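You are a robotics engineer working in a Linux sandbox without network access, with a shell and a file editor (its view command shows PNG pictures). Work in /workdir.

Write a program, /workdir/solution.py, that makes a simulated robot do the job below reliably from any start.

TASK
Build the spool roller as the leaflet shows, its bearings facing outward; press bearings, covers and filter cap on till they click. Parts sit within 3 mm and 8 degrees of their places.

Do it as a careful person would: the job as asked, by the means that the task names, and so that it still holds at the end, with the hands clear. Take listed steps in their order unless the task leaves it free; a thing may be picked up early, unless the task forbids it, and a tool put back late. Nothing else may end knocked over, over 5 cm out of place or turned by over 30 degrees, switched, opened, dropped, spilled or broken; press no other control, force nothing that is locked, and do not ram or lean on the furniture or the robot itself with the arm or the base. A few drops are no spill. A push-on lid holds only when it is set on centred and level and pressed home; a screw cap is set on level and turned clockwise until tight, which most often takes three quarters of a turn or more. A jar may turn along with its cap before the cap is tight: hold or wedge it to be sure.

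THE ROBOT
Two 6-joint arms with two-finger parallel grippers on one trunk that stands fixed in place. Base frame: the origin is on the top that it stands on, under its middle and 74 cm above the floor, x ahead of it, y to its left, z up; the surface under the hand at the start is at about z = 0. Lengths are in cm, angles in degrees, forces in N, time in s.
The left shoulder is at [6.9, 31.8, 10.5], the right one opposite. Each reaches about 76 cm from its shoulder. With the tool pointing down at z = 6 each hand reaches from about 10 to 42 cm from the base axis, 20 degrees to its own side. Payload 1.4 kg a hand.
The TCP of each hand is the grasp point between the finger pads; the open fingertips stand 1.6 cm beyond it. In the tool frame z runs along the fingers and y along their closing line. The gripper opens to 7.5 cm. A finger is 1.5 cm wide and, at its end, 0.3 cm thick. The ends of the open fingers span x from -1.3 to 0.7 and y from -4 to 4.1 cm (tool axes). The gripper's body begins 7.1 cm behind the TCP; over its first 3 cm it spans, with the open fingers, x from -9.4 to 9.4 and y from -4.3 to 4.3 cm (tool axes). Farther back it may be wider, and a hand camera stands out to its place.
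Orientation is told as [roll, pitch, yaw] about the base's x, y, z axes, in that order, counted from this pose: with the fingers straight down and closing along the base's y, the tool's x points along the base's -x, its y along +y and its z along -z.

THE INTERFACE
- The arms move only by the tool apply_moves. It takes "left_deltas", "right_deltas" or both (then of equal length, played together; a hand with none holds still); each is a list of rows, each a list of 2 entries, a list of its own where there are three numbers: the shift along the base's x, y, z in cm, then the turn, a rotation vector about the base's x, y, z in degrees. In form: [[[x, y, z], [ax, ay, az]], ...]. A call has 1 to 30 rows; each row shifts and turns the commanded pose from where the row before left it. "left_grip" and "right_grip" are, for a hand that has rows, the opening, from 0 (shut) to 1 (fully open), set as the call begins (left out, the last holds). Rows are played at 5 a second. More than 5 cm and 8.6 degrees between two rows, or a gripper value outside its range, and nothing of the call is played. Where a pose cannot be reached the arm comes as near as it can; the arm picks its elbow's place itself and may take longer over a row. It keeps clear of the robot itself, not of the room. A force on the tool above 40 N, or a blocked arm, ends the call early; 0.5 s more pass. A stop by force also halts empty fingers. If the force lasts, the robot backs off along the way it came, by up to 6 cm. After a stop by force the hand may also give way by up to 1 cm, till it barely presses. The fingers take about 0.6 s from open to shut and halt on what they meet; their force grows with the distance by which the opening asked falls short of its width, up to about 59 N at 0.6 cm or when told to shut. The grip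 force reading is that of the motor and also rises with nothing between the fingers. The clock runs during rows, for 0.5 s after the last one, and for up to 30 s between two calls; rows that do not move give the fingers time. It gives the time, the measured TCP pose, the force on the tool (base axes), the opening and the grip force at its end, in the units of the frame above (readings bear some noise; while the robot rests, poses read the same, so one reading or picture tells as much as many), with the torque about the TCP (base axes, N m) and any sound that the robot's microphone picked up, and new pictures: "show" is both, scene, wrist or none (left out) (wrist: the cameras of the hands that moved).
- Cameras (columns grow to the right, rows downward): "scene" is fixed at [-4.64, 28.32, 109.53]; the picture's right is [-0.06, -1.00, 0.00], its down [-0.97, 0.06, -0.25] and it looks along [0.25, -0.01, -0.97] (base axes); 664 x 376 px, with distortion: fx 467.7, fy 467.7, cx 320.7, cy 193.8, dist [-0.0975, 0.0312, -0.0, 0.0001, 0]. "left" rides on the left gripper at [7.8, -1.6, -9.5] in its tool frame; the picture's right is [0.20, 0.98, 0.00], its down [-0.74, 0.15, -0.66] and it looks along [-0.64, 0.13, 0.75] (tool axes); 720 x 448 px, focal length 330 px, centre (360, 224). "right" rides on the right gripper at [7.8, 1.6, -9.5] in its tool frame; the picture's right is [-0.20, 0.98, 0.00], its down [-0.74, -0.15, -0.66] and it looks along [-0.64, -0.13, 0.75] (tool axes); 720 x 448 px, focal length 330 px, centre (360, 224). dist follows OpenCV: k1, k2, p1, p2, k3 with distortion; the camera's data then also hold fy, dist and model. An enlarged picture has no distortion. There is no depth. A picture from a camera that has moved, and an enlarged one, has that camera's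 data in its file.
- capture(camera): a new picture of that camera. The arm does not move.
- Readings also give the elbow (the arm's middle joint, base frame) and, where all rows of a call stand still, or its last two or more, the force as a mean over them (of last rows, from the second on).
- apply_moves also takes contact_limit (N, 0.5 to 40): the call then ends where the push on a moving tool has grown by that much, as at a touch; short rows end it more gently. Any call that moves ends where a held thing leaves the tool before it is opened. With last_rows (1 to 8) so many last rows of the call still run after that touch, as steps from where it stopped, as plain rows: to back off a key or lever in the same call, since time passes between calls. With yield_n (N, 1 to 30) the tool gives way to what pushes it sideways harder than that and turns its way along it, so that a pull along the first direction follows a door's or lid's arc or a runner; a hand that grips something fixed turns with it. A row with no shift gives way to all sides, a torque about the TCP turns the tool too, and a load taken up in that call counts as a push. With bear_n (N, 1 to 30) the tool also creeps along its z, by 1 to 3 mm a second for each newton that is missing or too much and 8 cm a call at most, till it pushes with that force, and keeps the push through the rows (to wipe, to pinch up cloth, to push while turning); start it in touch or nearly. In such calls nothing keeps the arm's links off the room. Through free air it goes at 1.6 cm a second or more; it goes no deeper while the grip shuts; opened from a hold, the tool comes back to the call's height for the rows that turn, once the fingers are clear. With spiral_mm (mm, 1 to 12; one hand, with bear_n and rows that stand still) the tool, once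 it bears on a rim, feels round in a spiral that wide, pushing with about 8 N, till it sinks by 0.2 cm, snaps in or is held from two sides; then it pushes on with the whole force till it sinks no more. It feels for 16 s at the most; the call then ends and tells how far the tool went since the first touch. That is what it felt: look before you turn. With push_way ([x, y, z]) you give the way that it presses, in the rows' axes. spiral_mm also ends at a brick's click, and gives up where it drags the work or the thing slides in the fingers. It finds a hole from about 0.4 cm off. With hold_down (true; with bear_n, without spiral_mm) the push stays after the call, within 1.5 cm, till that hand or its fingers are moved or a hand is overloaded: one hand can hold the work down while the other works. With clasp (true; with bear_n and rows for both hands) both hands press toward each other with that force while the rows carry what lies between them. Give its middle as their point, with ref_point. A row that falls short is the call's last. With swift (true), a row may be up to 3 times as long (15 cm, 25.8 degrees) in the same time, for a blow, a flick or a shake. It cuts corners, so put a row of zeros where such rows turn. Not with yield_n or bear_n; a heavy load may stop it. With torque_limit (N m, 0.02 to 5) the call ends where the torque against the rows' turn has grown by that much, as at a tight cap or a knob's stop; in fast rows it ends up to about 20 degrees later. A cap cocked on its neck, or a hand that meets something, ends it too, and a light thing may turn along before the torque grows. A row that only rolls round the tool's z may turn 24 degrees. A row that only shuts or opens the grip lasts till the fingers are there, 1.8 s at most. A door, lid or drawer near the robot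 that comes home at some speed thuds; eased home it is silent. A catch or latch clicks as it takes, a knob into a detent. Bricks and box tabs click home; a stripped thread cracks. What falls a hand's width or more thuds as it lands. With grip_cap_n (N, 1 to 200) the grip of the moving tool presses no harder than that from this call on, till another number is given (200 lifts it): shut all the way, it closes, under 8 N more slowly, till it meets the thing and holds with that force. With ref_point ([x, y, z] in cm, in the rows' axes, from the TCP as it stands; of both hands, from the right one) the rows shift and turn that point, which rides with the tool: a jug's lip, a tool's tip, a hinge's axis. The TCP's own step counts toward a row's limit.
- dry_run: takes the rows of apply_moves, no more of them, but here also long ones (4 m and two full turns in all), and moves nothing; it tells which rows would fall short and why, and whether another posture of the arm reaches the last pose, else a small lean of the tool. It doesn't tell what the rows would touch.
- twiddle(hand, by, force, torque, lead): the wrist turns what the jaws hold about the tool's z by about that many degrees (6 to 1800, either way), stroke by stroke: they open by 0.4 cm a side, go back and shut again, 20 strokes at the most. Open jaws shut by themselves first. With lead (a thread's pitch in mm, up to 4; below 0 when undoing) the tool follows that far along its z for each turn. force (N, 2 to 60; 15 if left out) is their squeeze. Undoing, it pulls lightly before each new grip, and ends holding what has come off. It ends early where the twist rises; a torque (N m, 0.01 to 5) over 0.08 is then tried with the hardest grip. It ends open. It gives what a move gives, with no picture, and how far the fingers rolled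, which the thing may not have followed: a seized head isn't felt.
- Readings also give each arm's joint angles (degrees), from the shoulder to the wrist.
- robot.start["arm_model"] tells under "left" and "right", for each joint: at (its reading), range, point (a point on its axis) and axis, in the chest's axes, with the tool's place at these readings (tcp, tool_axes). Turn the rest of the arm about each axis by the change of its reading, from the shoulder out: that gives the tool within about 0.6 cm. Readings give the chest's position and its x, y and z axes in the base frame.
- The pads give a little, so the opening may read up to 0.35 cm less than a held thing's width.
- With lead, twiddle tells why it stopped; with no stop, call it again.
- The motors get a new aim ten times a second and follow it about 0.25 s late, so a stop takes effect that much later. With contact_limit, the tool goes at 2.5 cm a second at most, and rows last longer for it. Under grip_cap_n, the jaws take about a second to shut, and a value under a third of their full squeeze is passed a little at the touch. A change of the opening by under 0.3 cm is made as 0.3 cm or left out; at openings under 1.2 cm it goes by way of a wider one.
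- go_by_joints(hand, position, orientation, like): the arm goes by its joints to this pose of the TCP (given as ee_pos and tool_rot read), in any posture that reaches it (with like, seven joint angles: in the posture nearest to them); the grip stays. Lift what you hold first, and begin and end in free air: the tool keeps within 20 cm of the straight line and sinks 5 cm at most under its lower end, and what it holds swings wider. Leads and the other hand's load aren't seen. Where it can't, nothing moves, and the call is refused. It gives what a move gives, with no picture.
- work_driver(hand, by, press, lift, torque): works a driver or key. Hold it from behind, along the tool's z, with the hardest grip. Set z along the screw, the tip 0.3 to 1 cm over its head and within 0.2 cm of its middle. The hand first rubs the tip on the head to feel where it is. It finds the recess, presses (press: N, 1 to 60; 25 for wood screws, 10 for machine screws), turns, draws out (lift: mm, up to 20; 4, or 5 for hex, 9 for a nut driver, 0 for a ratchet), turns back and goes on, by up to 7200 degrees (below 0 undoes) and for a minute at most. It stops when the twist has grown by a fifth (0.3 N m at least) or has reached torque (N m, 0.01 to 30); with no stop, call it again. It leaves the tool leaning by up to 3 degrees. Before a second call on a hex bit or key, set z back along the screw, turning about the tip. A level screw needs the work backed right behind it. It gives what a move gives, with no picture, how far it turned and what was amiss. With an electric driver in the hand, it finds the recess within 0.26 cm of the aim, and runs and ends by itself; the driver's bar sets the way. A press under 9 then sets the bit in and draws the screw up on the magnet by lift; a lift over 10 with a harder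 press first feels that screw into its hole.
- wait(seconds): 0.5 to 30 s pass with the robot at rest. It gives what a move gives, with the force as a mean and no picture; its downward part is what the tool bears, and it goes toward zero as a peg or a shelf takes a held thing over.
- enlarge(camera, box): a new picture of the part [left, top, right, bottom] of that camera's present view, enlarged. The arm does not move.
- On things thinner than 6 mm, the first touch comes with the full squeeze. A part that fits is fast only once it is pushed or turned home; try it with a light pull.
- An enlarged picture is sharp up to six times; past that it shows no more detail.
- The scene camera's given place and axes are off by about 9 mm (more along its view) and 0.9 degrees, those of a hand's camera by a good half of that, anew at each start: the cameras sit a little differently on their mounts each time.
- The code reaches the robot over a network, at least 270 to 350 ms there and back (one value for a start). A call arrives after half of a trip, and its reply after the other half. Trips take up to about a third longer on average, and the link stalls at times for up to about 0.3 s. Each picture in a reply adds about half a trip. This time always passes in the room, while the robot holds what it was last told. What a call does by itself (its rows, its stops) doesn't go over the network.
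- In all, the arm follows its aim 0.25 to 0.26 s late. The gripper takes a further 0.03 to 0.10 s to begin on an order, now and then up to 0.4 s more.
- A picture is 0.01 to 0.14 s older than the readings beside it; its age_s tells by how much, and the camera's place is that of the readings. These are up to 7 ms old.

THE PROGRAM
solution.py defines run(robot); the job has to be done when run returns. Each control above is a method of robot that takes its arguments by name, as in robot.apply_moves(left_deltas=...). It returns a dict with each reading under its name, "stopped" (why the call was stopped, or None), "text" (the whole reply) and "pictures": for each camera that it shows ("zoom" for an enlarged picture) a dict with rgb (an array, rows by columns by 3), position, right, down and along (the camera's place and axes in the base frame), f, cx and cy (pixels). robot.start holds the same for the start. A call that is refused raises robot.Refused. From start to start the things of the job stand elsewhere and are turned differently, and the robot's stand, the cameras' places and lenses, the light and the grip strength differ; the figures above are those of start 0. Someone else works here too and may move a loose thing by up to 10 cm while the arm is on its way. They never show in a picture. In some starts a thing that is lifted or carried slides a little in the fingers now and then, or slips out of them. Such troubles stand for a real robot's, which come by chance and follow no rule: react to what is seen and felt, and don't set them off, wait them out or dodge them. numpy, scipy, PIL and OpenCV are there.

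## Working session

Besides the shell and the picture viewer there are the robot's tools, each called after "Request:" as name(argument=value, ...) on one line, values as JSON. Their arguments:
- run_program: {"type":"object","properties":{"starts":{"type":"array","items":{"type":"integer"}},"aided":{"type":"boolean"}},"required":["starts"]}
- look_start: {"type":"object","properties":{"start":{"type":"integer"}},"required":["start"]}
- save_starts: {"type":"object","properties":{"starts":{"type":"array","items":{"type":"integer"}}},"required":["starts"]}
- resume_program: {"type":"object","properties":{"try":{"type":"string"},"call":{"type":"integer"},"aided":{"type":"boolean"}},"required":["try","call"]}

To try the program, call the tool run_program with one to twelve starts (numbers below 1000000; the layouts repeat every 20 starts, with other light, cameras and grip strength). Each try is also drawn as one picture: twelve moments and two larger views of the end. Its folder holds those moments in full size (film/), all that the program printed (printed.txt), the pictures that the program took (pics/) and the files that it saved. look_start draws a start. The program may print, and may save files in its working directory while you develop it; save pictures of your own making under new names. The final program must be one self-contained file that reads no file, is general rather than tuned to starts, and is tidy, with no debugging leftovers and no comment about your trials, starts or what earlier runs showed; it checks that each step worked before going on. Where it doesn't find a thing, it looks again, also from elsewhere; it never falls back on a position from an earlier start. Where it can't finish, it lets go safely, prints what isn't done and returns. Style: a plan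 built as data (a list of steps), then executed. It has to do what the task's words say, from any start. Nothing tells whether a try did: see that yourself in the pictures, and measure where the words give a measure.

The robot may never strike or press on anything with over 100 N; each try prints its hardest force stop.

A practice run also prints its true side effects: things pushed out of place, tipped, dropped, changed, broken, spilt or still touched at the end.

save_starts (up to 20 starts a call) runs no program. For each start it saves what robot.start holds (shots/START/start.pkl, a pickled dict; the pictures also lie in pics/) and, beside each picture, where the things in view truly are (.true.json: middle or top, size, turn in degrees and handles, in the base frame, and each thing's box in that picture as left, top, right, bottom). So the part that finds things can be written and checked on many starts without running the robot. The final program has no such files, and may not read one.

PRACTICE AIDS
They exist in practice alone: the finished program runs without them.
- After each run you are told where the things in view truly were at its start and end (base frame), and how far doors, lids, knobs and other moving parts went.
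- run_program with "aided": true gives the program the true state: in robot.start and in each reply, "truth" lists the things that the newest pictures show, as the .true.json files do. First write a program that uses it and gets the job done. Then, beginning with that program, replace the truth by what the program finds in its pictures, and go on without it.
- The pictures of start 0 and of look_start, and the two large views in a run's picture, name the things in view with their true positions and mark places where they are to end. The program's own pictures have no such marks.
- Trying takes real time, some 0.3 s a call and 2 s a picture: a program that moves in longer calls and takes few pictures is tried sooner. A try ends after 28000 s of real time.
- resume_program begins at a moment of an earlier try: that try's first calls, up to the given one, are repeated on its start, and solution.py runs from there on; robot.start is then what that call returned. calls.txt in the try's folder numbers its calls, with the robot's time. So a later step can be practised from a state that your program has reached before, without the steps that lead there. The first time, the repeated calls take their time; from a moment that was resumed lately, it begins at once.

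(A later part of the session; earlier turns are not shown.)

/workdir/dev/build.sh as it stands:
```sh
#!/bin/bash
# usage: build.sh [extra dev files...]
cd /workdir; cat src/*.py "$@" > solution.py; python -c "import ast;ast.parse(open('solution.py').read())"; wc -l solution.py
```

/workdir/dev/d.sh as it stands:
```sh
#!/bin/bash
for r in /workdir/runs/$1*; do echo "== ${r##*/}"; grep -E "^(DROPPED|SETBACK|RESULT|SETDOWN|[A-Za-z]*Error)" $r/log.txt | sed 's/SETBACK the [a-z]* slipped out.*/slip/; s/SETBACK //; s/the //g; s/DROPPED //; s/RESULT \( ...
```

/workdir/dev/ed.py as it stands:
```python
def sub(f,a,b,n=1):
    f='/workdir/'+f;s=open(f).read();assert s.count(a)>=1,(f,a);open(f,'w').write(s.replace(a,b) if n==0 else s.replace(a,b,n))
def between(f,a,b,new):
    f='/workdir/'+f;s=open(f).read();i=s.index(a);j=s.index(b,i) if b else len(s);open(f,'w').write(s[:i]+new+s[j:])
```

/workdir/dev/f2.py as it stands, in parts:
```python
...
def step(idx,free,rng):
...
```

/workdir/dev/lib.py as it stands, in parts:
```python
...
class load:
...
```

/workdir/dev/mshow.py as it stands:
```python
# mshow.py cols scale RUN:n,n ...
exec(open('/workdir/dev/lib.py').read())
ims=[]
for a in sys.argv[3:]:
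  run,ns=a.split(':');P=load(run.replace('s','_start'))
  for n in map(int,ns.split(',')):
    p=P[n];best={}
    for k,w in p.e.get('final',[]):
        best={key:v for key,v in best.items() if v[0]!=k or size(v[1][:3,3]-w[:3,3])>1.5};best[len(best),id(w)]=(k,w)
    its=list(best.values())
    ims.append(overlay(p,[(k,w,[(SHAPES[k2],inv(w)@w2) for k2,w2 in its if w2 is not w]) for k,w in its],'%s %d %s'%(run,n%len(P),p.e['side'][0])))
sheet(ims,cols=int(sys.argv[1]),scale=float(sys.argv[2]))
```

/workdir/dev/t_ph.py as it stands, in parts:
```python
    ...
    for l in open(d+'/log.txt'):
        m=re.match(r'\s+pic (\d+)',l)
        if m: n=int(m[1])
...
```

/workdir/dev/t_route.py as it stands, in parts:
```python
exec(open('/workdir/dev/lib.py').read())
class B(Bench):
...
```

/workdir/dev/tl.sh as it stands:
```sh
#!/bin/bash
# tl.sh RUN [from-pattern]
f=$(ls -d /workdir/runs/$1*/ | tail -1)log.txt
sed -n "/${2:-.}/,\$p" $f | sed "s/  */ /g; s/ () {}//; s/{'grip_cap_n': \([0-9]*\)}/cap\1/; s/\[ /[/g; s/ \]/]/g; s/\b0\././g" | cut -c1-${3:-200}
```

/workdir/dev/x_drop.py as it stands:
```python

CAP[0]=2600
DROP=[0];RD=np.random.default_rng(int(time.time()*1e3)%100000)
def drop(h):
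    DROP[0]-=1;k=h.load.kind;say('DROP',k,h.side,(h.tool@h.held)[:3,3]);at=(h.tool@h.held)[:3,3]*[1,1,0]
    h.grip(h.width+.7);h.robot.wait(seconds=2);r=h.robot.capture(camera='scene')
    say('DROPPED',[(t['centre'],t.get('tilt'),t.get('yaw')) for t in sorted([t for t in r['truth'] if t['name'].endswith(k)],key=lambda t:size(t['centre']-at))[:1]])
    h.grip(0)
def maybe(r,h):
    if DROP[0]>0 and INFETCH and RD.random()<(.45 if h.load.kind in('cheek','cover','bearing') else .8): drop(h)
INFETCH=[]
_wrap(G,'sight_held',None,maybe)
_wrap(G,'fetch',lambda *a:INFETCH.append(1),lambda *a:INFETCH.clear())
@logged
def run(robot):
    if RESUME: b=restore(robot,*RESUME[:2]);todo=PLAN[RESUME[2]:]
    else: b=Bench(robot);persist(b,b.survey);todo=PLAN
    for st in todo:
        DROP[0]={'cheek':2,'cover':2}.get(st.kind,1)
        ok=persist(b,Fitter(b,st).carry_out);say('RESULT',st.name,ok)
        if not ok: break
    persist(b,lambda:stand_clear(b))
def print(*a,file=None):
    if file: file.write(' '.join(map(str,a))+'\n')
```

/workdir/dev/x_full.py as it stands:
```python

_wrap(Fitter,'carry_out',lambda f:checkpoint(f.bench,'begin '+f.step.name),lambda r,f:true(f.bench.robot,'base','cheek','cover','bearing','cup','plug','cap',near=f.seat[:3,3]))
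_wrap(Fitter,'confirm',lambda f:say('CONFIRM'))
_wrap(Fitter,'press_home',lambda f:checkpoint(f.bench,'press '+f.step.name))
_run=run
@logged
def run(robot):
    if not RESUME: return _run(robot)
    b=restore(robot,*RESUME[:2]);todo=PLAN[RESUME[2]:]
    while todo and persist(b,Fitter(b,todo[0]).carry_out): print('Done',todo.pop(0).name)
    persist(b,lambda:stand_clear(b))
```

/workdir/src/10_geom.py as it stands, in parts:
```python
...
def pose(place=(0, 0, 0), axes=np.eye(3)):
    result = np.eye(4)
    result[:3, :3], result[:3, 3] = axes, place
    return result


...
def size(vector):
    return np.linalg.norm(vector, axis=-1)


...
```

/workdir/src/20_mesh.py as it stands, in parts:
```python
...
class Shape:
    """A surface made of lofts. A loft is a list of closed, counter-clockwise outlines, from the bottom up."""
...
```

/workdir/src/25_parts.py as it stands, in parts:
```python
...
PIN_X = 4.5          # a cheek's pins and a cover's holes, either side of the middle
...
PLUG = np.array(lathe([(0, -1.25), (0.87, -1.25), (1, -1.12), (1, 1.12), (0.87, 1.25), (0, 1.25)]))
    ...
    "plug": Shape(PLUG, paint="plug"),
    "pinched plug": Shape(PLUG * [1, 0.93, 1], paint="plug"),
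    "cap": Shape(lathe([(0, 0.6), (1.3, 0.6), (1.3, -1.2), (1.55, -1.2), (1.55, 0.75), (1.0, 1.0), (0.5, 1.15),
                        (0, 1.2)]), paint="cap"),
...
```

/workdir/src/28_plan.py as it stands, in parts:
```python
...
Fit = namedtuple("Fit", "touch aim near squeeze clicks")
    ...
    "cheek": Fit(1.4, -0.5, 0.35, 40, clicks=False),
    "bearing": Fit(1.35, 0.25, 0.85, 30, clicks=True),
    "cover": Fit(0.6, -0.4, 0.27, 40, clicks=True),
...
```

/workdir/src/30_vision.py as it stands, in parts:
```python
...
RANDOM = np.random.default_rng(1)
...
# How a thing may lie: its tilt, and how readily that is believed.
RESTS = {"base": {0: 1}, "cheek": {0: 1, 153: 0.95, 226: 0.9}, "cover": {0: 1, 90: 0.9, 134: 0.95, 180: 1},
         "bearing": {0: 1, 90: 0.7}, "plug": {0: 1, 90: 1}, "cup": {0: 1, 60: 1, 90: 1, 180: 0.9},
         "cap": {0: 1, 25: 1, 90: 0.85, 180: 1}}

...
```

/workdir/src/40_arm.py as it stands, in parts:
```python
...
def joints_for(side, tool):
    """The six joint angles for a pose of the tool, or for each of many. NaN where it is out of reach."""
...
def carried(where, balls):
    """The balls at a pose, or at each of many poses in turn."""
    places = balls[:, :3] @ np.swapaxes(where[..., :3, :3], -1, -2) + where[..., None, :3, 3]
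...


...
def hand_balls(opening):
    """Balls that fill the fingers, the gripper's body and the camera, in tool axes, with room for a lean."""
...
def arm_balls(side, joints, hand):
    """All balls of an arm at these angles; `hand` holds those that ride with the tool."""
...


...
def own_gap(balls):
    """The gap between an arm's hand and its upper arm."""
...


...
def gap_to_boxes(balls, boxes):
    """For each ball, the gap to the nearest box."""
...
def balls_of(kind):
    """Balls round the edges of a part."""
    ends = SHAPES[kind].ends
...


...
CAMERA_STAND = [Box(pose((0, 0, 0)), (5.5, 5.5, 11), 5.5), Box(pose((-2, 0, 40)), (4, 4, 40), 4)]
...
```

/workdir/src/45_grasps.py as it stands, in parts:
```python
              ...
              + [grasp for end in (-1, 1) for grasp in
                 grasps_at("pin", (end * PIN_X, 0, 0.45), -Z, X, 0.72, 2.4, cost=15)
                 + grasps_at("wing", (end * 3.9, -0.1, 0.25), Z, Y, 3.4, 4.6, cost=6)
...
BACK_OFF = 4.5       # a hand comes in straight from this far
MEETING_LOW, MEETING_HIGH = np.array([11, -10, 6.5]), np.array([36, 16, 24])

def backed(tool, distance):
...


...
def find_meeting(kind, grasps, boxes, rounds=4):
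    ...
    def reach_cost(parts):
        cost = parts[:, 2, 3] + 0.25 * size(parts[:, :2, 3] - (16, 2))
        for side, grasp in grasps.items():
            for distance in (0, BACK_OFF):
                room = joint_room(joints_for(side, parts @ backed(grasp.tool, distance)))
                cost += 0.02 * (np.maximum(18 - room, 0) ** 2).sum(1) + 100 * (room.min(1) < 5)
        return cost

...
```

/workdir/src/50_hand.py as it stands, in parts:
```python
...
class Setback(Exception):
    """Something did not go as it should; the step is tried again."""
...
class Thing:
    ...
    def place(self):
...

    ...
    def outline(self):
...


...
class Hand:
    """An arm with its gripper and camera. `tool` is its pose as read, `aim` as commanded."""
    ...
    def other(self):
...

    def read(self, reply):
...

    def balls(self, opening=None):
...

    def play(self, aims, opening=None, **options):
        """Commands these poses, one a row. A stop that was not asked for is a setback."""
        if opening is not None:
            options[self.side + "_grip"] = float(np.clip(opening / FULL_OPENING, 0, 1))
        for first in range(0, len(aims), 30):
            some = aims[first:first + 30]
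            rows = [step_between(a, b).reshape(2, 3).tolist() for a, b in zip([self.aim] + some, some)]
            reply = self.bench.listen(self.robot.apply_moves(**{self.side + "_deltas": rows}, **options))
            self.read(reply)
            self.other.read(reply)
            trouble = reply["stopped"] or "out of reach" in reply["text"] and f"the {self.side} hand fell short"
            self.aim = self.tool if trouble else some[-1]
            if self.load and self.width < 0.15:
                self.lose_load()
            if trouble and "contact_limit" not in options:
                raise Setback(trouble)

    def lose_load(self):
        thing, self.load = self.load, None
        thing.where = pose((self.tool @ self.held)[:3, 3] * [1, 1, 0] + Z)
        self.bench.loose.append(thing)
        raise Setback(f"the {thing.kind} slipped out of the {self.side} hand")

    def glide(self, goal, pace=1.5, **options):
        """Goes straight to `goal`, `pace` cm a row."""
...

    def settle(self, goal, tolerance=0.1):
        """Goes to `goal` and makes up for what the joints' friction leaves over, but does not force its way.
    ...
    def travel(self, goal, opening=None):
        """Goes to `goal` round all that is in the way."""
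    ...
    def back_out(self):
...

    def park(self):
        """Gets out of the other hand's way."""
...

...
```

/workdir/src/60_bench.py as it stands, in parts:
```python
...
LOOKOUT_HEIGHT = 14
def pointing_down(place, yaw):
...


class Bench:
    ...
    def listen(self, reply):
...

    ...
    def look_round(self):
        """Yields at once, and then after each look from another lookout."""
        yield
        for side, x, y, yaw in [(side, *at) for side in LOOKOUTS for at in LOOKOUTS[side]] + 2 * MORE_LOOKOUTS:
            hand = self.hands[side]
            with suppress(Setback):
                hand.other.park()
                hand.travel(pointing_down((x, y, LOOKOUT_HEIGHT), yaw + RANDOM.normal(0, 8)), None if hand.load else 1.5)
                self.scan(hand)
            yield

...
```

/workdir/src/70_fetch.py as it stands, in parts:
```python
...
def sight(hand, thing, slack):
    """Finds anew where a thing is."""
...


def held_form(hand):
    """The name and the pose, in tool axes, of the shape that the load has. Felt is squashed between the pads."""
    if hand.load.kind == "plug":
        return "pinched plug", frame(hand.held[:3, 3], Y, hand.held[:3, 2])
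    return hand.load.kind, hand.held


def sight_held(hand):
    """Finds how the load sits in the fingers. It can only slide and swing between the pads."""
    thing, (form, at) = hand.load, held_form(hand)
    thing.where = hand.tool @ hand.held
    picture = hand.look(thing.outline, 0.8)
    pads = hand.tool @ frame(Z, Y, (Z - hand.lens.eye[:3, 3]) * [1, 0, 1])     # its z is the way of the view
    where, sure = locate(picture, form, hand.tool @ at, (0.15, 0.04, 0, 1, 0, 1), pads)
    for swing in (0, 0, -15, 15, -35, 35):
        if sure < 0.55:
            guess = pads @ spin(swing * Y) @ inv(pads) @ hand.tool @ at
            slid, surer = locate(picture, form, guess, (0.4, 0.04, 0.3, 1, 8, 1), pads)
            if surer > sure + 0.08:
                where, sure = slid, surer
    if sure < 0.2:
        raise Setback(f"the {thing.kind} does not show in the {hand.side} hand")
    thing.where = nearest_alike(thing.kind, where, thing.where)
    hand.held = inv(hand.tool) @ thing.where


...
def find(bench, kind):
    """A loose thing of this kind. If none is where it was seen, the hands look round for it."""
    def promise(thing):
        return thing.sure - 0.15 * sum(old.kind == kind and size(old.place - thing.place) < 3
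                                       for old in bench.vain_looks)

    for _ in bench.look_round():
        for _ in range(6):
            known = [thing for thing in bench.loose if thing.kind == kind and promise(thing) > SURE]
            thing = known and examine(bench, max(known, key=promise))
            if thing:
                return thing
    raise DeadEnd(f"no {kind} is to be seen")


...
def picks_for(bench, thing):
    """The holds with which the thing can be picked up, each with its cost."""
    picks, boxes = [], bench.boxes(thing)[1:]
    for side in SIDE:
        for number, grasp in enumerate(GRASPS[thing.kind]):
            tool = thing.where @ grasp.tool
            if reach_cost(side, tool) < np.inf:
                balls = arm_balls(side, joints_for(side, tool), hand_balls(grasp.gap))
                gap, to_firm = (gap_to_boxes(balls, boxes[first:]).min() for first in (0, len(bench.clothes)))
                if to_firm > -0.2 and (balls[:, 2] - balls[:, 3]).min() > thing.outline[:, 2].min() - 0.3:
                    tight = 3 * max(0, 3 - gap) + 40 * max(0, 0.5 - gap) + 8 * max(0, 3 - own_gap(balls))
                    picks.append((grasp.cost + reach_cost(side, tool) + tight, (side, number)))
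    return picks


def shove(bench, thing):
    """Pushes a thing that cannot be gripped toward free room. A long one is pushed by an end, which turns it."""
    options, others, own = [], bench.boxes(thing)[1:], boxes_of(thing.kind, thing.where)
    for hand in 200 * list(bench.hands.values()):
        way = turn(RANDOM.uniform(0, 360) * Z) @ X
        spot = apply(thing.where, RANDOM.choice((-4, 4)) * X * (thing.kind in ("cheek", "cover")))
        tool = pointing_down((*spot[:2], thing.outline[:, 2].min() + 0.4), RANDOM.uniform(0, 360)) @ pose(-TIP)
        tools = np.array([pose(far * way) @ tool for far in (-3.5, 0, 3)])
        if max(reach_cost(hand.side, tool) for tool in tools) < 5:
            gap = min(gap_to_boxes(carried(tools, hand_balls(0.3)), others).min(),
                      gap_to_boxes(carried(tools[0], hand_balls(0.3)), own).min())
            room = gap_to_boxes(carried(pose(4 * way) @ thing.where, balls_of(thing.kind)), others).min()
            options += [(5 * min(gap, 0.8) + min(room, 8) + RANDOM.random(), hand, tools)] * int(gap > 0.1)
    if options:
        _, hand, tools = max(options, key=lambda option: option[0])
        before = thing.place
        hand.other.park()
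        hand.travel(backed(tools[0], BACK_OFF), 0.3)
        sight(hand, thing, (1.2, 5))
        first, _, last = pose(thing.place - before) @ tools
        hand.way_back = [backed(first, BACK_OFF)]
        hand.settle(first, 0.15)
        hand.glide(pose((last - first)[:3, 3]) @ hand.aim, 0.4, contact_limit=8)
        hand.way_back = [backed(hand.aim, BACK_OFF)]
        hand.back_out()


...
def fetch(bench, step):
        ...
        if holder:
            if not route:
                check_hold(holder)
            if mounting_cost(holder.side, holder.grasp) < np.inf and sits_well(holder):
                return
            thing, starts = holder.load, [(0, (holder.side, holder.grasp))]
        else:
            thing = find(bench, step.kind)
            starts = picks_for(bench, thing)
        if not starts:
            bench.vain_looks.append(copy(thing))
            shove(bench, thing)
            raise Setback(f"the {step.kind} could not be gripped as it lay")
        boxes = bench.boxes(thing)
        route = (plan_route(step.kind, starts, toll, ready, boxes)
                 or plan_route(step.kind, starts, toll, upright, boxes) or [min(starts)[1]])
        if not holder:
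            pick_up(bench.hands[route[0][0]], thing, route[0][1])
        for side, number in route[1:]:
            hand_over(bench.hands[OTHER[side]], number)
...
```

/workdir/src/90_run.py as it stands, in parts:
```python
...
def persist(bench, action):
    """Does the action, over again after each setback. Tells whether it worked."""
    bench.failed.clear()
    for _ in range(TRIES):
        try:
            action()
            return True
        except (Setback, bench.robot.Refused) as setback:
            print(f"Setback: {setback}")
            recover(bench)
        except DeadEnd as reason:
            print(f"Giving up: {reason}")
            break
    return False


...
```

View /tmp/a.png

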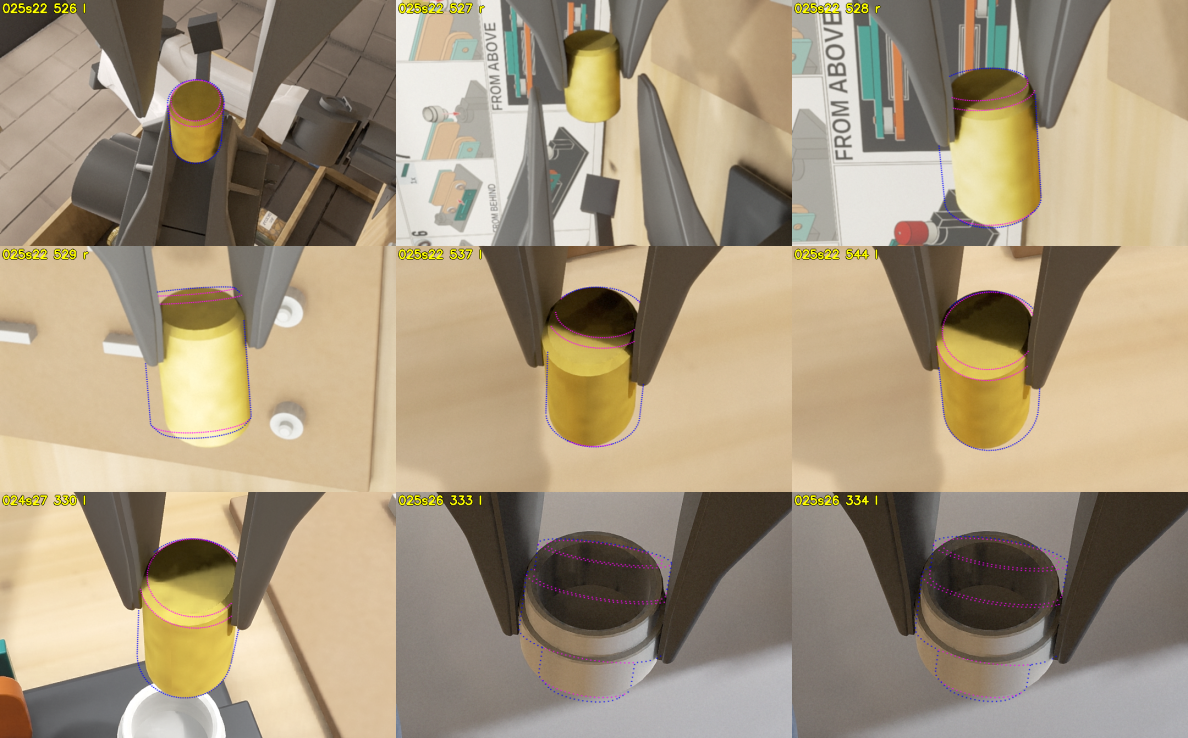

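```bash
cd /workdir && dev/tl.sh 025_start26 "begin filter cup" 120 | sed -n '1,/is in filter cup/p' | sed 's/ err \[[^]]*\]//' | awk '/^ (locate|fit)/{if(l++<1)print;next}{l=0;print}' | grep -E "identify cup sure .[4-9]|follow|ROUTE|HELD|SETB|DROPPED|cap15|fit cup|locate" | sed 's/ moved.*//' | head -56
```

```text
 identify cup sure .85 at [40.71 49.55 2.41] tilt 1
 identify cup sure .66 at [40.63 49.51 2.35] tilt 1
 locate cup sure .66 at [40.63 49.51 2.35] tilt 1
ROUTE cup [('l', 8, 'mount')] cpu 3
 follow cup sure .62 at [40.46 49.55 2.42] tilt 1
 follow cup sure .62 at [40.45 49.53 2.43] tilt 1
 follow cup sure .64 at [40.37 49.55 2.43] tilt 1
 #790 t1452 l 2 (0,) cap15 [40.42 49.61 3.83] F [1.4 .9 1.4] w 2.72 16.2 
 locate cup sure .54 at [40.35 49.49 6.36] tilt 0
HELD left slip [-.02 .01 -.1 -.28 -.2 .13]
DROPPED [([39.1, 48.8, 2.2], 60, -6.0)]
SETBACK the cup slipped out of the left hand
 SETBACK in play the cup slipped out of the left hand 
 identify cup sure .71 at [39.06 48.92 2.4] tilt 61
 locate cup sure .18 at [38.46 48.98 2.14] tilt 49
ROUTE cup [('l', 102, 'side'), ('r', 48, 'bottom'), ('l', 8, 'mount')] cpu 7
 follow cup sure .65 at [39.17 48.99 2.36] tilt 61
 follow cup sure .64 at [39.17 49.02 2.36] tilt 61
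 follow cup sure .63 at [39.02 49.08 2.35] tilt 61
 follow cup sure .61 at [38.97 49.17 2.38] tilt 61
 follow cup sure .60 at [38.93 49.19 2.38] tilt 61
 #814 t1493 l 2 (0,) cap15 [38.88 49.22 3.52] F [-.7 -.4 .1] w 2.69 14.6 
 locate cup sure .42 at [38.9 49.15 6.78] tilt 61
HELD left slip [.08 . .15 .09 .03 .56]
 locate cup sure .40 at [16.55 1.77 6.34] tilt 108
HELD left slip [.08 . .15 .14 .03 .59]
 fit cup+han match .84 at [16.39 2.46 6.67]
 fit cup+han match .95 at [16.26 2.45 6.66]
 fit cup+han match .97 at [16.25 2.49 6.67]
 fit cup+han match .96 at [16.28 2.46 6.61]
 #837 t1529 r 2 (0,) cap15 [17.11 .52 7.14] F [-.5 .4 .6] w 1.68 14.0 
 fit cup+han match .95 at [16.26 2.45 6.61]
 locate cup sure .53 at [16.26 2.45 6.6] tilt 104
HELD right slip [-.12 . -.01 .34 -.43 -.16]
 locate cup sure .59 at [26.48 -3.58 13.01] tilt 88
HELD right slip [-.12 . -.01 .37 -.43 -.14]
 fit cup+han match .88 at [26.63 -3.46 12.71]
 fit cup+han match .85 at [26.66 -3.45 12.67]
 fit cup+han match .83 at [26.66 -3.47 12.68]
 #857 t1565 l 2 (0,) cap15 [26.41 -2.09 12.73] F [-1. 1.4 .] w 2.7 14.0 
 fit cup+han match .79 at [26.66 -3.59 12.77]
 locate cup sure .19 at [26.66 -3.53 12.72] tilt 90
SETBACK the cup does not show in the left hand
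 locate cup sure .20 at [26.66 -3.53 12.72] tilt 90
HELD left slip [.03 .01 -.05 -.41 1.06 .01]
 locate cup sure .39 at [28.3 8.69 10.76] tilt 2
HELD left slip [.05 . -.1 .08 .3 -.22]
```

```bash
cd /workdir && for s in 23 25; do tac runs/025_start$s/log.txt | sed '/^DROPPED/q' | tac | grep -E "pic|identify cheek" | head -4; done; grep -A12 "15.8, 1.4, 6.3" runs/025_start23/log.txt | grep -E "pic|identify cheek|ROUTE";  grep -B14 -m1 "camera does not show" runs/025_start23/log.txt | grep -E "pic|HELD|TAKE"
```

```text
  pic 102 right f 330
   identify cheek sure 0.28 at [16.75 -6.76  1.7 ] tilt 126
  pic 103 right f 330
   identify cheek sure 0.30 at [17.52 -5.96  0.77] tilt 136
  pic 42 right f 330
  pic 43 right f 330
  pic 44 right f 330
  pic 45 right f 330
  pic 31 left f 353
  pic 32 right f 773
  pic 35 left f 374
  pic 36 right f 961
  pic 37 left f 374
  pic 38 right f 832
```

```bash
cd /workdir && dev/tl.sh 025_start23 "15.8, 1.4, 6.3" 110 | sed '/^SETDOWN/q' | sed 's/ err \[[^]]*\]//' | awk '/^ (locate|fit)/{if(l++<1)print;next}{l=0;print}' | sed 's/ moved.*//' | head -24; python3 dev/mshow.py 3 .55 025s23:37,38,102 025s25:42,43 025s23:104
```

```text
DROPPED [([15.8, 1.4, 6.3], 75, -36.0)]
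 #79 t157 r 2 (0,) cap200 [17.96 -1.38 12.19] F [.8 .9 -.5] w .52 55.7 
TAKE left cheek mount [16.13 2.39 9.93]
 #80 t162 l 17 (2.4,) {} [18.05 7.31 11.81] F [1.7 1.3 .1] w 2.39 .0 
 pic 31 left f 353
 pic 32 right f 773
 fit che+han match .62 at [16.19 1.79 9.68]
 #83 t165 l 4 [17.31 4.48 10.92] F [-1.6 .8 -1.3] w 2.39 .1 
 pic 33 left f 371
 pic 34 right f 952
 fit che+han match .64 at [16.33 1.47 9.34]
 #86 t168 l 2 [17.43 4.3 10.64] F [.6 .4 .7] w 2.39 .0 
 pic 35 left f 374
 pic 36 right f 961
 fit che+han match .65 at [16.28 1.49 9.45]
 #89 t171 l 4 [16.26 2.79 9.7] F [.9 4. 1.] w 2.39 .1 
 #90 t173 l 2 [16.18 2.65 9.49] F [-2. 5.6 -.3] w 2.39 .1 
 #91 t174 l 2 [16.19 2.63 9.48] F [.3 6. .4] w 2.39 .6 
 #92 t175 l 2 [16.2 2.64 9.48] F [.2 4.6 -1.] w 2.39 .2 
 pic 37 left f 374
 pic 38 right f 832
 fit che+han match .60 at [15.98 1.55 9.41]
SETBACK the left camera does not show the cheek in the other hand
 #95 t179 l 7 [17.96 6.24 11.11] F [-1.2 -.1 .1] w 2.39 .1 
```

View /tmp/a.png

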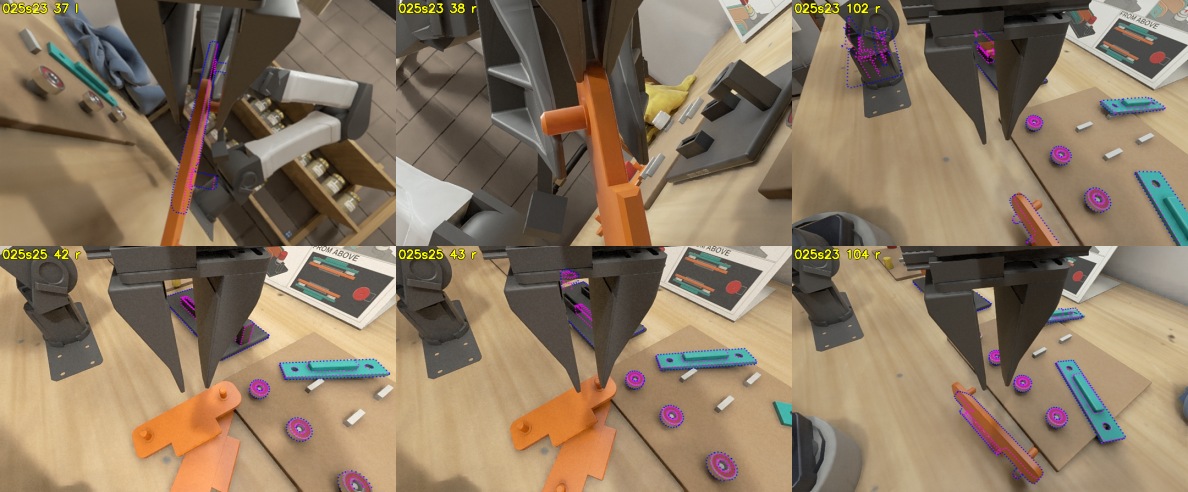

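```bash
cd /workdir && grep -h "SETBACK in play.*fell short" runs/02[345]_*/log.txt | sed 's/.*(row [0-9]*: //' | cut -c1-45 | sort | uniq -c; grep -B8 -m1 "fell short" runs/024_start36/log.txt | cut -c1-130; cat > /tmp/t.py <<'E'
exec(open('/workdir/dev/lib.py').read())
import re
txt=open('/workdir/runs/025_start20/log.txt').read();n=int(re.findall(r'pic (\d+)',txt[:txt.index('fell short')])[-1])
tool=load('025_start20').L[n]['tool']
for d in (0,1,2):
    t=backed(tool,-d);j=joints_for('left',t);b=arm_balls('left',j,hand_balls(2.));h=b[15:]
    k=(size(h[:,:2]-(6,30))-h[:,3]).argmin();k2=(size(h[:,:2])-h[:,3]).argmin()
    print(j,own_gap(b),h[k],h[k2],gap_to_boxes(b,CAMERA_STAND).min(),b[12:15,:3].ravel())
E
python3 /tmp/t.py; cat dev/t_own.py | head -20
```

```text
      2 joint 4 at its end (1 is at the shoulder); sh
      1 joint 6 at its end (1 is at the shoulder); sh
      1 the arm can't take that pose from this postur
      3 the arm would meet the other arm; short by 0.
      5 the arm would meet the other arm; short by 1.
      5 the arm would meet the other arm; short by 2.
      2 the arm would meet the other arm; short by 3.
     12 the arm would meet the robot's body; short by
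 #158 t268 l 2 (0,) {'grip_cap_n': 40} [15.82  2.75 10.43] err [-0.29 -0.04  0.02] F [-0.7 -0.2  0.3] w 0.52 36.6 
  pic 70 left f 372
  pic 71 right f 868
   fit che+han match 0.92 at [15.44  1.88  9.96] moved [-0.03 -0.09  0.02 -0.2  -0.05 -0.31]
   fit che+han match 0.93 at [15.42  1.83  9.96] moved [ 0.08  0.36  0.07 -0.28 -0.03 -0.3 ]
   fit che+han match 0.90 at [15.48  1.93  9.95] moved [-0.03 -0.03  0.01  0.02  0.06 -0.2 ]
 #161 t270 r 2 (2.4,) {'grip_cap_n': 200} [13.5  -1.6  13.12] err [-0.   -0.03 -0.02] F [ 0.6 -0.5  0.9] w 2.44 0.0 
 #162 t272 r 7 () {} [11.22 -5.15 14.24] err [-0.08  0.08 -0.31] F [ 1.1  0.9 -0.2] w 2.44 0.1 
SETBACK the right hand fell short
[134.53  -5.25 131.62  75.21 127.73  36.28] -2.258104645788323 [ 0.32 26.97 16.76  2.37] [-1.87  9.85 16.48  2.2 ] 3.6406909503473672 [-12.13  11.57  23.76 -10.74  12.98  18.74 -13.02  10.66  17.46]
[132.76  -5.58 133.59  72.28 128.36  34.18] -2.786909763323101 [ 0.96 26.74 16.02  2.37] [-1.23  9.63 15.74  2.2 ] 3.0640786321497293 [-11.31  11.29  23.15 -10.04  12.66  18.09 -12.27  10.25  16.88]
[130.95  -5.84 135.51  69.25 128.97  31.99] -3.164556996226501 [ 1.6  26.52 15.29  2.37] [-0.59  9.41 15.    2.2 ] 2.593418891584885 [-10.48  11.01  22.55  -9.33  12.33  17.45 -11.5    9.83  16.31]
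__name__='x'
exec(open('/workdir/dev/t_pair.py').read())
src=open('/workdir/src/30_vision.py').read();b=src[src.index('def best_step'):src.index('# Some parts')]
cases=[]
for run in ['019_start%d'%k for k in (0,2,3,5)]:
  P=load(run);lens={}
  for p in P:
    if p.e['side'] not in lens:
        c=copy(p);c.blockers=[];r=fit(c,[(fingers_shape(p.e['width']),pose())],p.e['tool'],(.5,.4));lens[p.e['side']]=inv(r.where)@p.eye;print('%.2f'%r.match,end=' ')
  for _,n,q,p in pairs([run]):
    tag,kind,where,gheld=p.e['pair'];gheld=lens[p.e['side']]@inv(p.eye)@p.e['tool']@gheld;p.e['pair']=tag,kind,where,gheld
    for a in (p,q): a.eye=a.e['tool']@lens[a.e['side']]
    if tag==(1.2,5): guess=p.e['tool']@gheld
    r=max([joint(q,p,guess,(.25,3) if tag=='shut' or tag[0]<.2 else tag) for _ in range(2)],key=lambda r:r.match);guess=r.where
    if tag=='shut':
        own=P[n+1];own.eye=own.e['tool']@lens[own.e['side']];cases.append((run[-1],n,kind,r.match,own,own.e['tool']@inv(q.e['tool'])@guess))
print()
for run,n,kind,m,own,w in cases:
    out=[]
    for code in (b,b.replace("np.sqrt(leverage) / np.sqrt(leverage).mean()","0*leverage+1")):
```

```bash
cd /workdir && python3 - <<'E'
exec(open('dev/ed.py').read())
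F='src/70_fetch.py'
sub(F,'''                if to_firm > -0.2 and (balls[:, 2] - balls[:, 3]).min() > thing.outline[:, 2].min() - 0.3:''',
'''                to_bench = (balls[:, 2] - balls[:, 3]).min() - thing.outline[:, 2].min()
                if to_firm > -0.2 and to_bench > -0.3 and own_gap(balls) > -1:''')
between(F,'''            room = gap_to_boxes(carried(pose(4 * way)''','''    if options:''','''            after = pose(4 * way) @ thing.where
            room = gap_to_boxes(carried(after, balls_of(thing.kind)), others).min()
            gain = min(room, 6) + min(after[0, 3], 16) + size(np.cross(way, spot - thing.place)) + RANDOM.random()
            options += [(5 * min(gap, 0.8) + gain, hand, tools)] * int(gap > 0.1)
''')
sub(F,'''            starts = picks_for(bench, thing)
''','''            starts = [(cost, hold) for cost, hold in picks_for(bench, thing) if bench.failed[(step.kind, *hold)] < 2]
''')
sub(F,'''            bench.vain_looks.append(copy(thing))
            shove(bench, thing)''','''            bench.failed.clear()
            shove(bench, thing)''')
sub(F,'''    if options:
        _, hand, tools = max(options, key=lambda option: option[0])
        before = thing.place
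        hand.other.park()
        hand.travel(backed(tools[0], BACK_OFF), 0.3)
        sight(hand, thing, (1.2, 5))
        first, _, last = pose(thing.place - before) @ tools
        hand.way_back = [backed(first, BACK_OFF)]
        hand.settle(first, 0.15)
        hand.glide(pose((last - first)[:3, 3]) @ hand.aim, 0.4, contact_limit=8)
        hand.way_back = [backed(hand.aim, BACK_OFF)]
        hand.back_out()
''','''    if not options or thing.sure < 0.5:
        bench.vain_looks.append(thing)
        return
    (_, hand, tools), before = max(options, key=lambda option: option[0]), thing.place
    hand.other.park()
    hand.travel(backed(tools[0], BACK_OFF), 0.3)
    sight(hand, thing, (1.2, 5))
    first, _, last = pose(thing.place - before) @ tools
    hand.way_back = [backed(first, BACK_OFF)]
    hand.settle(first, 0.15)
    hand.glide(pose((last - first)[:3, 3]) @ hand.aim, 0.4, contact_limit=8)
    hand.way_back = [backed(hand.aim, BACK_OFF)]
    hand.back_out()
''')
sub('src/45_grasps.py','(end * PIN_X, 0, 0.45)','(end * PIN_X, 0, 0.58)')
sub('src/28_plan.py','Fit(1.35, 0.25, 0.85, 30','Fit(1.35, 0.15, 0.73, 30')
sub('src/25_parts.py','''    "pinched plug": Shape(PLUG * [1, 0.93, 1], paint="plug"),
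''','''    **{f"plug {mm} wide": Shape(PLUG * [1, mm / 20, 1], paint="plug") for mm in range(16, 21)},
''')
sub(F,'return "pinched plug", frame','return f"plug {np.clip(10 * hand.width + 1.3, 16, 20):.0f} wide", frame')
sub(F,'if sure < 0.2:','if sure < 0.13:')
sub('src/30_vision.py','''RESTS = {"base": {0: 1}, "cheek": {0: 1, 153: 0.95, 226: 0.9}, "cover": {0: 1, 90: 0.9, 134: 0.95, 180: 1},
         "bearing": {0: 1, 90: 0.7}, "plug": {0: 1, 90: 1}, "cup": {0: 1, 60: 1, 90: 1, 180: 0.9},
         "cap": {0: 1, 25: 1, 90: 0.85, 180: 1}}''','''RESTS = {"cheek": {0: 1, 153: 0.95, 226: 0.9, 270: 0.9}, "cover": {0: 1, 90: 0.9, 134: 0.95, 180: 1},
         "bearing": {0: 1, 90: 0.7}, "plug": {0: 1, 90: 1}, "cup": {0: 1, 60: 1, 90: 1, 180: 0.9},
         "cap": {0: 1, 25: 1, 90: 0.85, 180: 1}, "base": {0: 1}}''')
sub(F,'''    """A loose thing of this kind. If none is where it was seen, the hands look round for it."""''','''    """A loose thing of this kind, first of all one that lies where the hands meet.
    If none is where it was seen, the hands look round for it."""''')
sub(F,'''    for _ in bench.look_round():
        for _ in range(6):''','''    def rank(thing):
        return min(promise(thing), 0.6) - 0.001 * size(thing.place[:2] - MEETING_SPOT)

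    for _ in bench.look_round():
        for _ in range(6):''')
sub(F,'max(known, key=promise)','max(known, key=rank)')
sub('src/45_grasps.py','size(parts[:, :2, 3] - (16, 2))','size(parts[:, :2, 3] - MEETING_SPOT)')
sub('src/45_grasps.py','MEETING_LOW, MEETING_HIGH = np.array([11, -10, 6.5]),','MEETING_SPOT, MEETING_LOW, MEETING_HIGH = (16, 2), np.array([11, -10, 6.5]),')
between('src/50_hand.py','''            self.read(reply)
            self.other.read(reply)''','''    def lose_load''','''            trouble = reply["stopped"] or "out of reach" in reply["text"] and f"the {self.side} hand fell short"
            if "left the tool" in str(trouble):     # if it truly has, the fingers now shut
                reply = self.bench.listen(self.robot.wait(seconds=2))
            self.read(reply)
            self.other.read(reply)
            self.aim = self.tool if trouble else some[-1]
            for hand in (self, self.other):
                if hand.load and hand.width < 0.15:
                    hand.lose_load()
            if trouble and not {"contact_limit", "grip_cap_n"} & set(options):
                raise Setback(trouble)

''')
sub('src/60_bench.py','''                hand.travel(pointing_down((x, y, LOOKOUT_HEIGHT), yaw + RANDOM.normal(0, 8)), None if hand.load else 1.5)''','''                lookout = pointing_down((x, y, LOOKOUT_HEIGHT), yaw + RANDOM.normal(0, 8))
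                hand.travel(lookout, None if hand.load else 1.5)''')
E
dev/tl.sh 025_start29 "begin far cheek" 120 | sed '/^SETDOWN/q' | grep -E "ROUTE|HELD|SETB|cap40|TAKE| [lr] [0-9][0-9]" | sed 's/ err \[[^]]*\]//';  dev/tl.sh 024_start32 "begin near cheek" 120 | sed '/slipped/q' | grep -E "ROUTE|HELD|SETB|cap40|TAKE" | sed 's/ err \[[^]]*\]//'; grep -h "^ROUTE cheek" runs/02[45]_*/log.txt | sed 's/[0-9]*, //g; s/cpu.*//' | tr -d "'" | sort | uniq -c
```

```text
 #144 t271 l 10 (1.5,) {} [25.15 45.21 10.81] F [-1.1 -1.7 -.3] w 1.4 .1 
ROUTE cheek [('l', 3, 'edges'), ('r', 17, 'corner'), ('l', 0, 'mount')] cpu 3
TAKE left cheek edges [27.12 48.63 2.17]
 #154 t288 l 2 (0,) cap40 [25.95 49.06 3.67] F [-.3 -.4 1.4] w 4.81 39.3 
HELD left slip [.2 .01 -.02 -.79 .15 .26]
SETBACK stopped in row 11 (left hand): the held thing left the tool; the commanded pose is now the measured one
 SETBACK in play stopped in row 11 (left hand): the held thing left the tool; the commanded pose is now the measured one
SETBACK the cheek does not show in the left hand
ROUTE cheek [('l', 7, 'edges'), ('r', 16, 'corner'), ('l', 1, 'mount')] cpu 4
TAKE left cheek edges [24.59 40.77 1.78]
 #29 t56 l 2 (0,) cap40 [24.23 41.54 3.05] F [-.3 -.1 .8] w 4.81 36.7 
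SETBACK stopped in row 6 (left hand): the held thing left the tool; the commanded pose is now the measured one
 SETBACK in play stopped in row 6 (left hand): the held thing left the tool; the commanded pose is now the measured one 
SETBACK the cheek does not show in the left hand
SETBACK the cheek slipped out of the left hand
     42 ROUTE cheek [(ledges)(rcorner)(lmount)] 
      2 ROUTE cheek [(lpin)(rcorner)(lmount)] 
     10 ROUTE cheek [(ltab)(rwing)(lmount)] 
      1 ROUTE cheek [(rcorner)(lmount)] 
      6 ROUTE cheek [(rpin)(lmount)] 
      1 ROUTE cheek [(rwing)(lmount)] 
```

```bash
cd /workdir && dev/tl.sh 025_start29 "begin far cheek" 120 | grep -A14 -m1 "^SETDOWN" | grep -vE "^ (fit|identify c[ou]|identify [bp]|identify cap)" | sed 's/ err \[[^]]*\]//'; sed -n 154,162p runs/025_start29/calls.txt | cut -c1-160
```

```text
SETDOWN left
SETBACK the cheek slipped out of the left hand
 SETBACK in play the cheek slipped out of the left hand 
===== CHECKPOINT 159 begin far cheek
 #160 t305 l 16 (None,) {} [18.91 35.04 14.1] F [-.2 -.7 .5] w .0 39.1 
 #161 t309 r 15 (1.5,) {} [11.93 7.78 10.99] F [.1 -2.1 -.8] w 1.52 .0 
 pic 64 right f 330
 #163 t314 r 12 (1.5,) {} [18.18 -17.73 13.98] F [1.2 1.2 .6] w 1.52 .1 
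154 288.0 s apply_moves
155 290.1 s apply_moves
156 290.4 s enlarge
157 294.2 s apply_moves
158 294.6 s enlarge
159 301.2 s apply_moves
160 305.3 s apply_moves
161 309.3 s apply_moves
162 309.6 s capture
```

```bash
cd /workdir && python3 - <<'E'
exec(open('dev/ed.py').read())
sub('src/50_hand.py','''                reply = self.bench.listen(self.robot.wait(seconds=2))''','''                still = np.zeros((8, 2, 3)).tolist()
                reply = self.bench.listen(self.robot.apply_moves(left_deltas=still, right_deltas=still))''')
between('dev/x_drop.py','def maybe','@logged','''_p2=Hand.play
def play2(h,aims,*a,**k):
    if DROP[0]>0 and h.load and not h.other.load and len(aims)>9 and a==(None,) and RD.random()<.55:
        _p2(h,aims[:RD.integers(2,len(aims))],*a,**k);drop(h);raise Setback('regripped')
    return _p2(h,aims,*a,**k)
Hand.play=play2
''')
sub('dev/x_drop.py',"{'cheek':2,'cover':2}.get(st.kind,1)","1")
E
dev/build.sh dev/x_log.py dev/x_full.py dev/x_drop.py; python3 -c "import solution"; rm -rf runs/00* runs/01[0-8]* runs/021* runs/022*
```

```text
2001 solution.py
```

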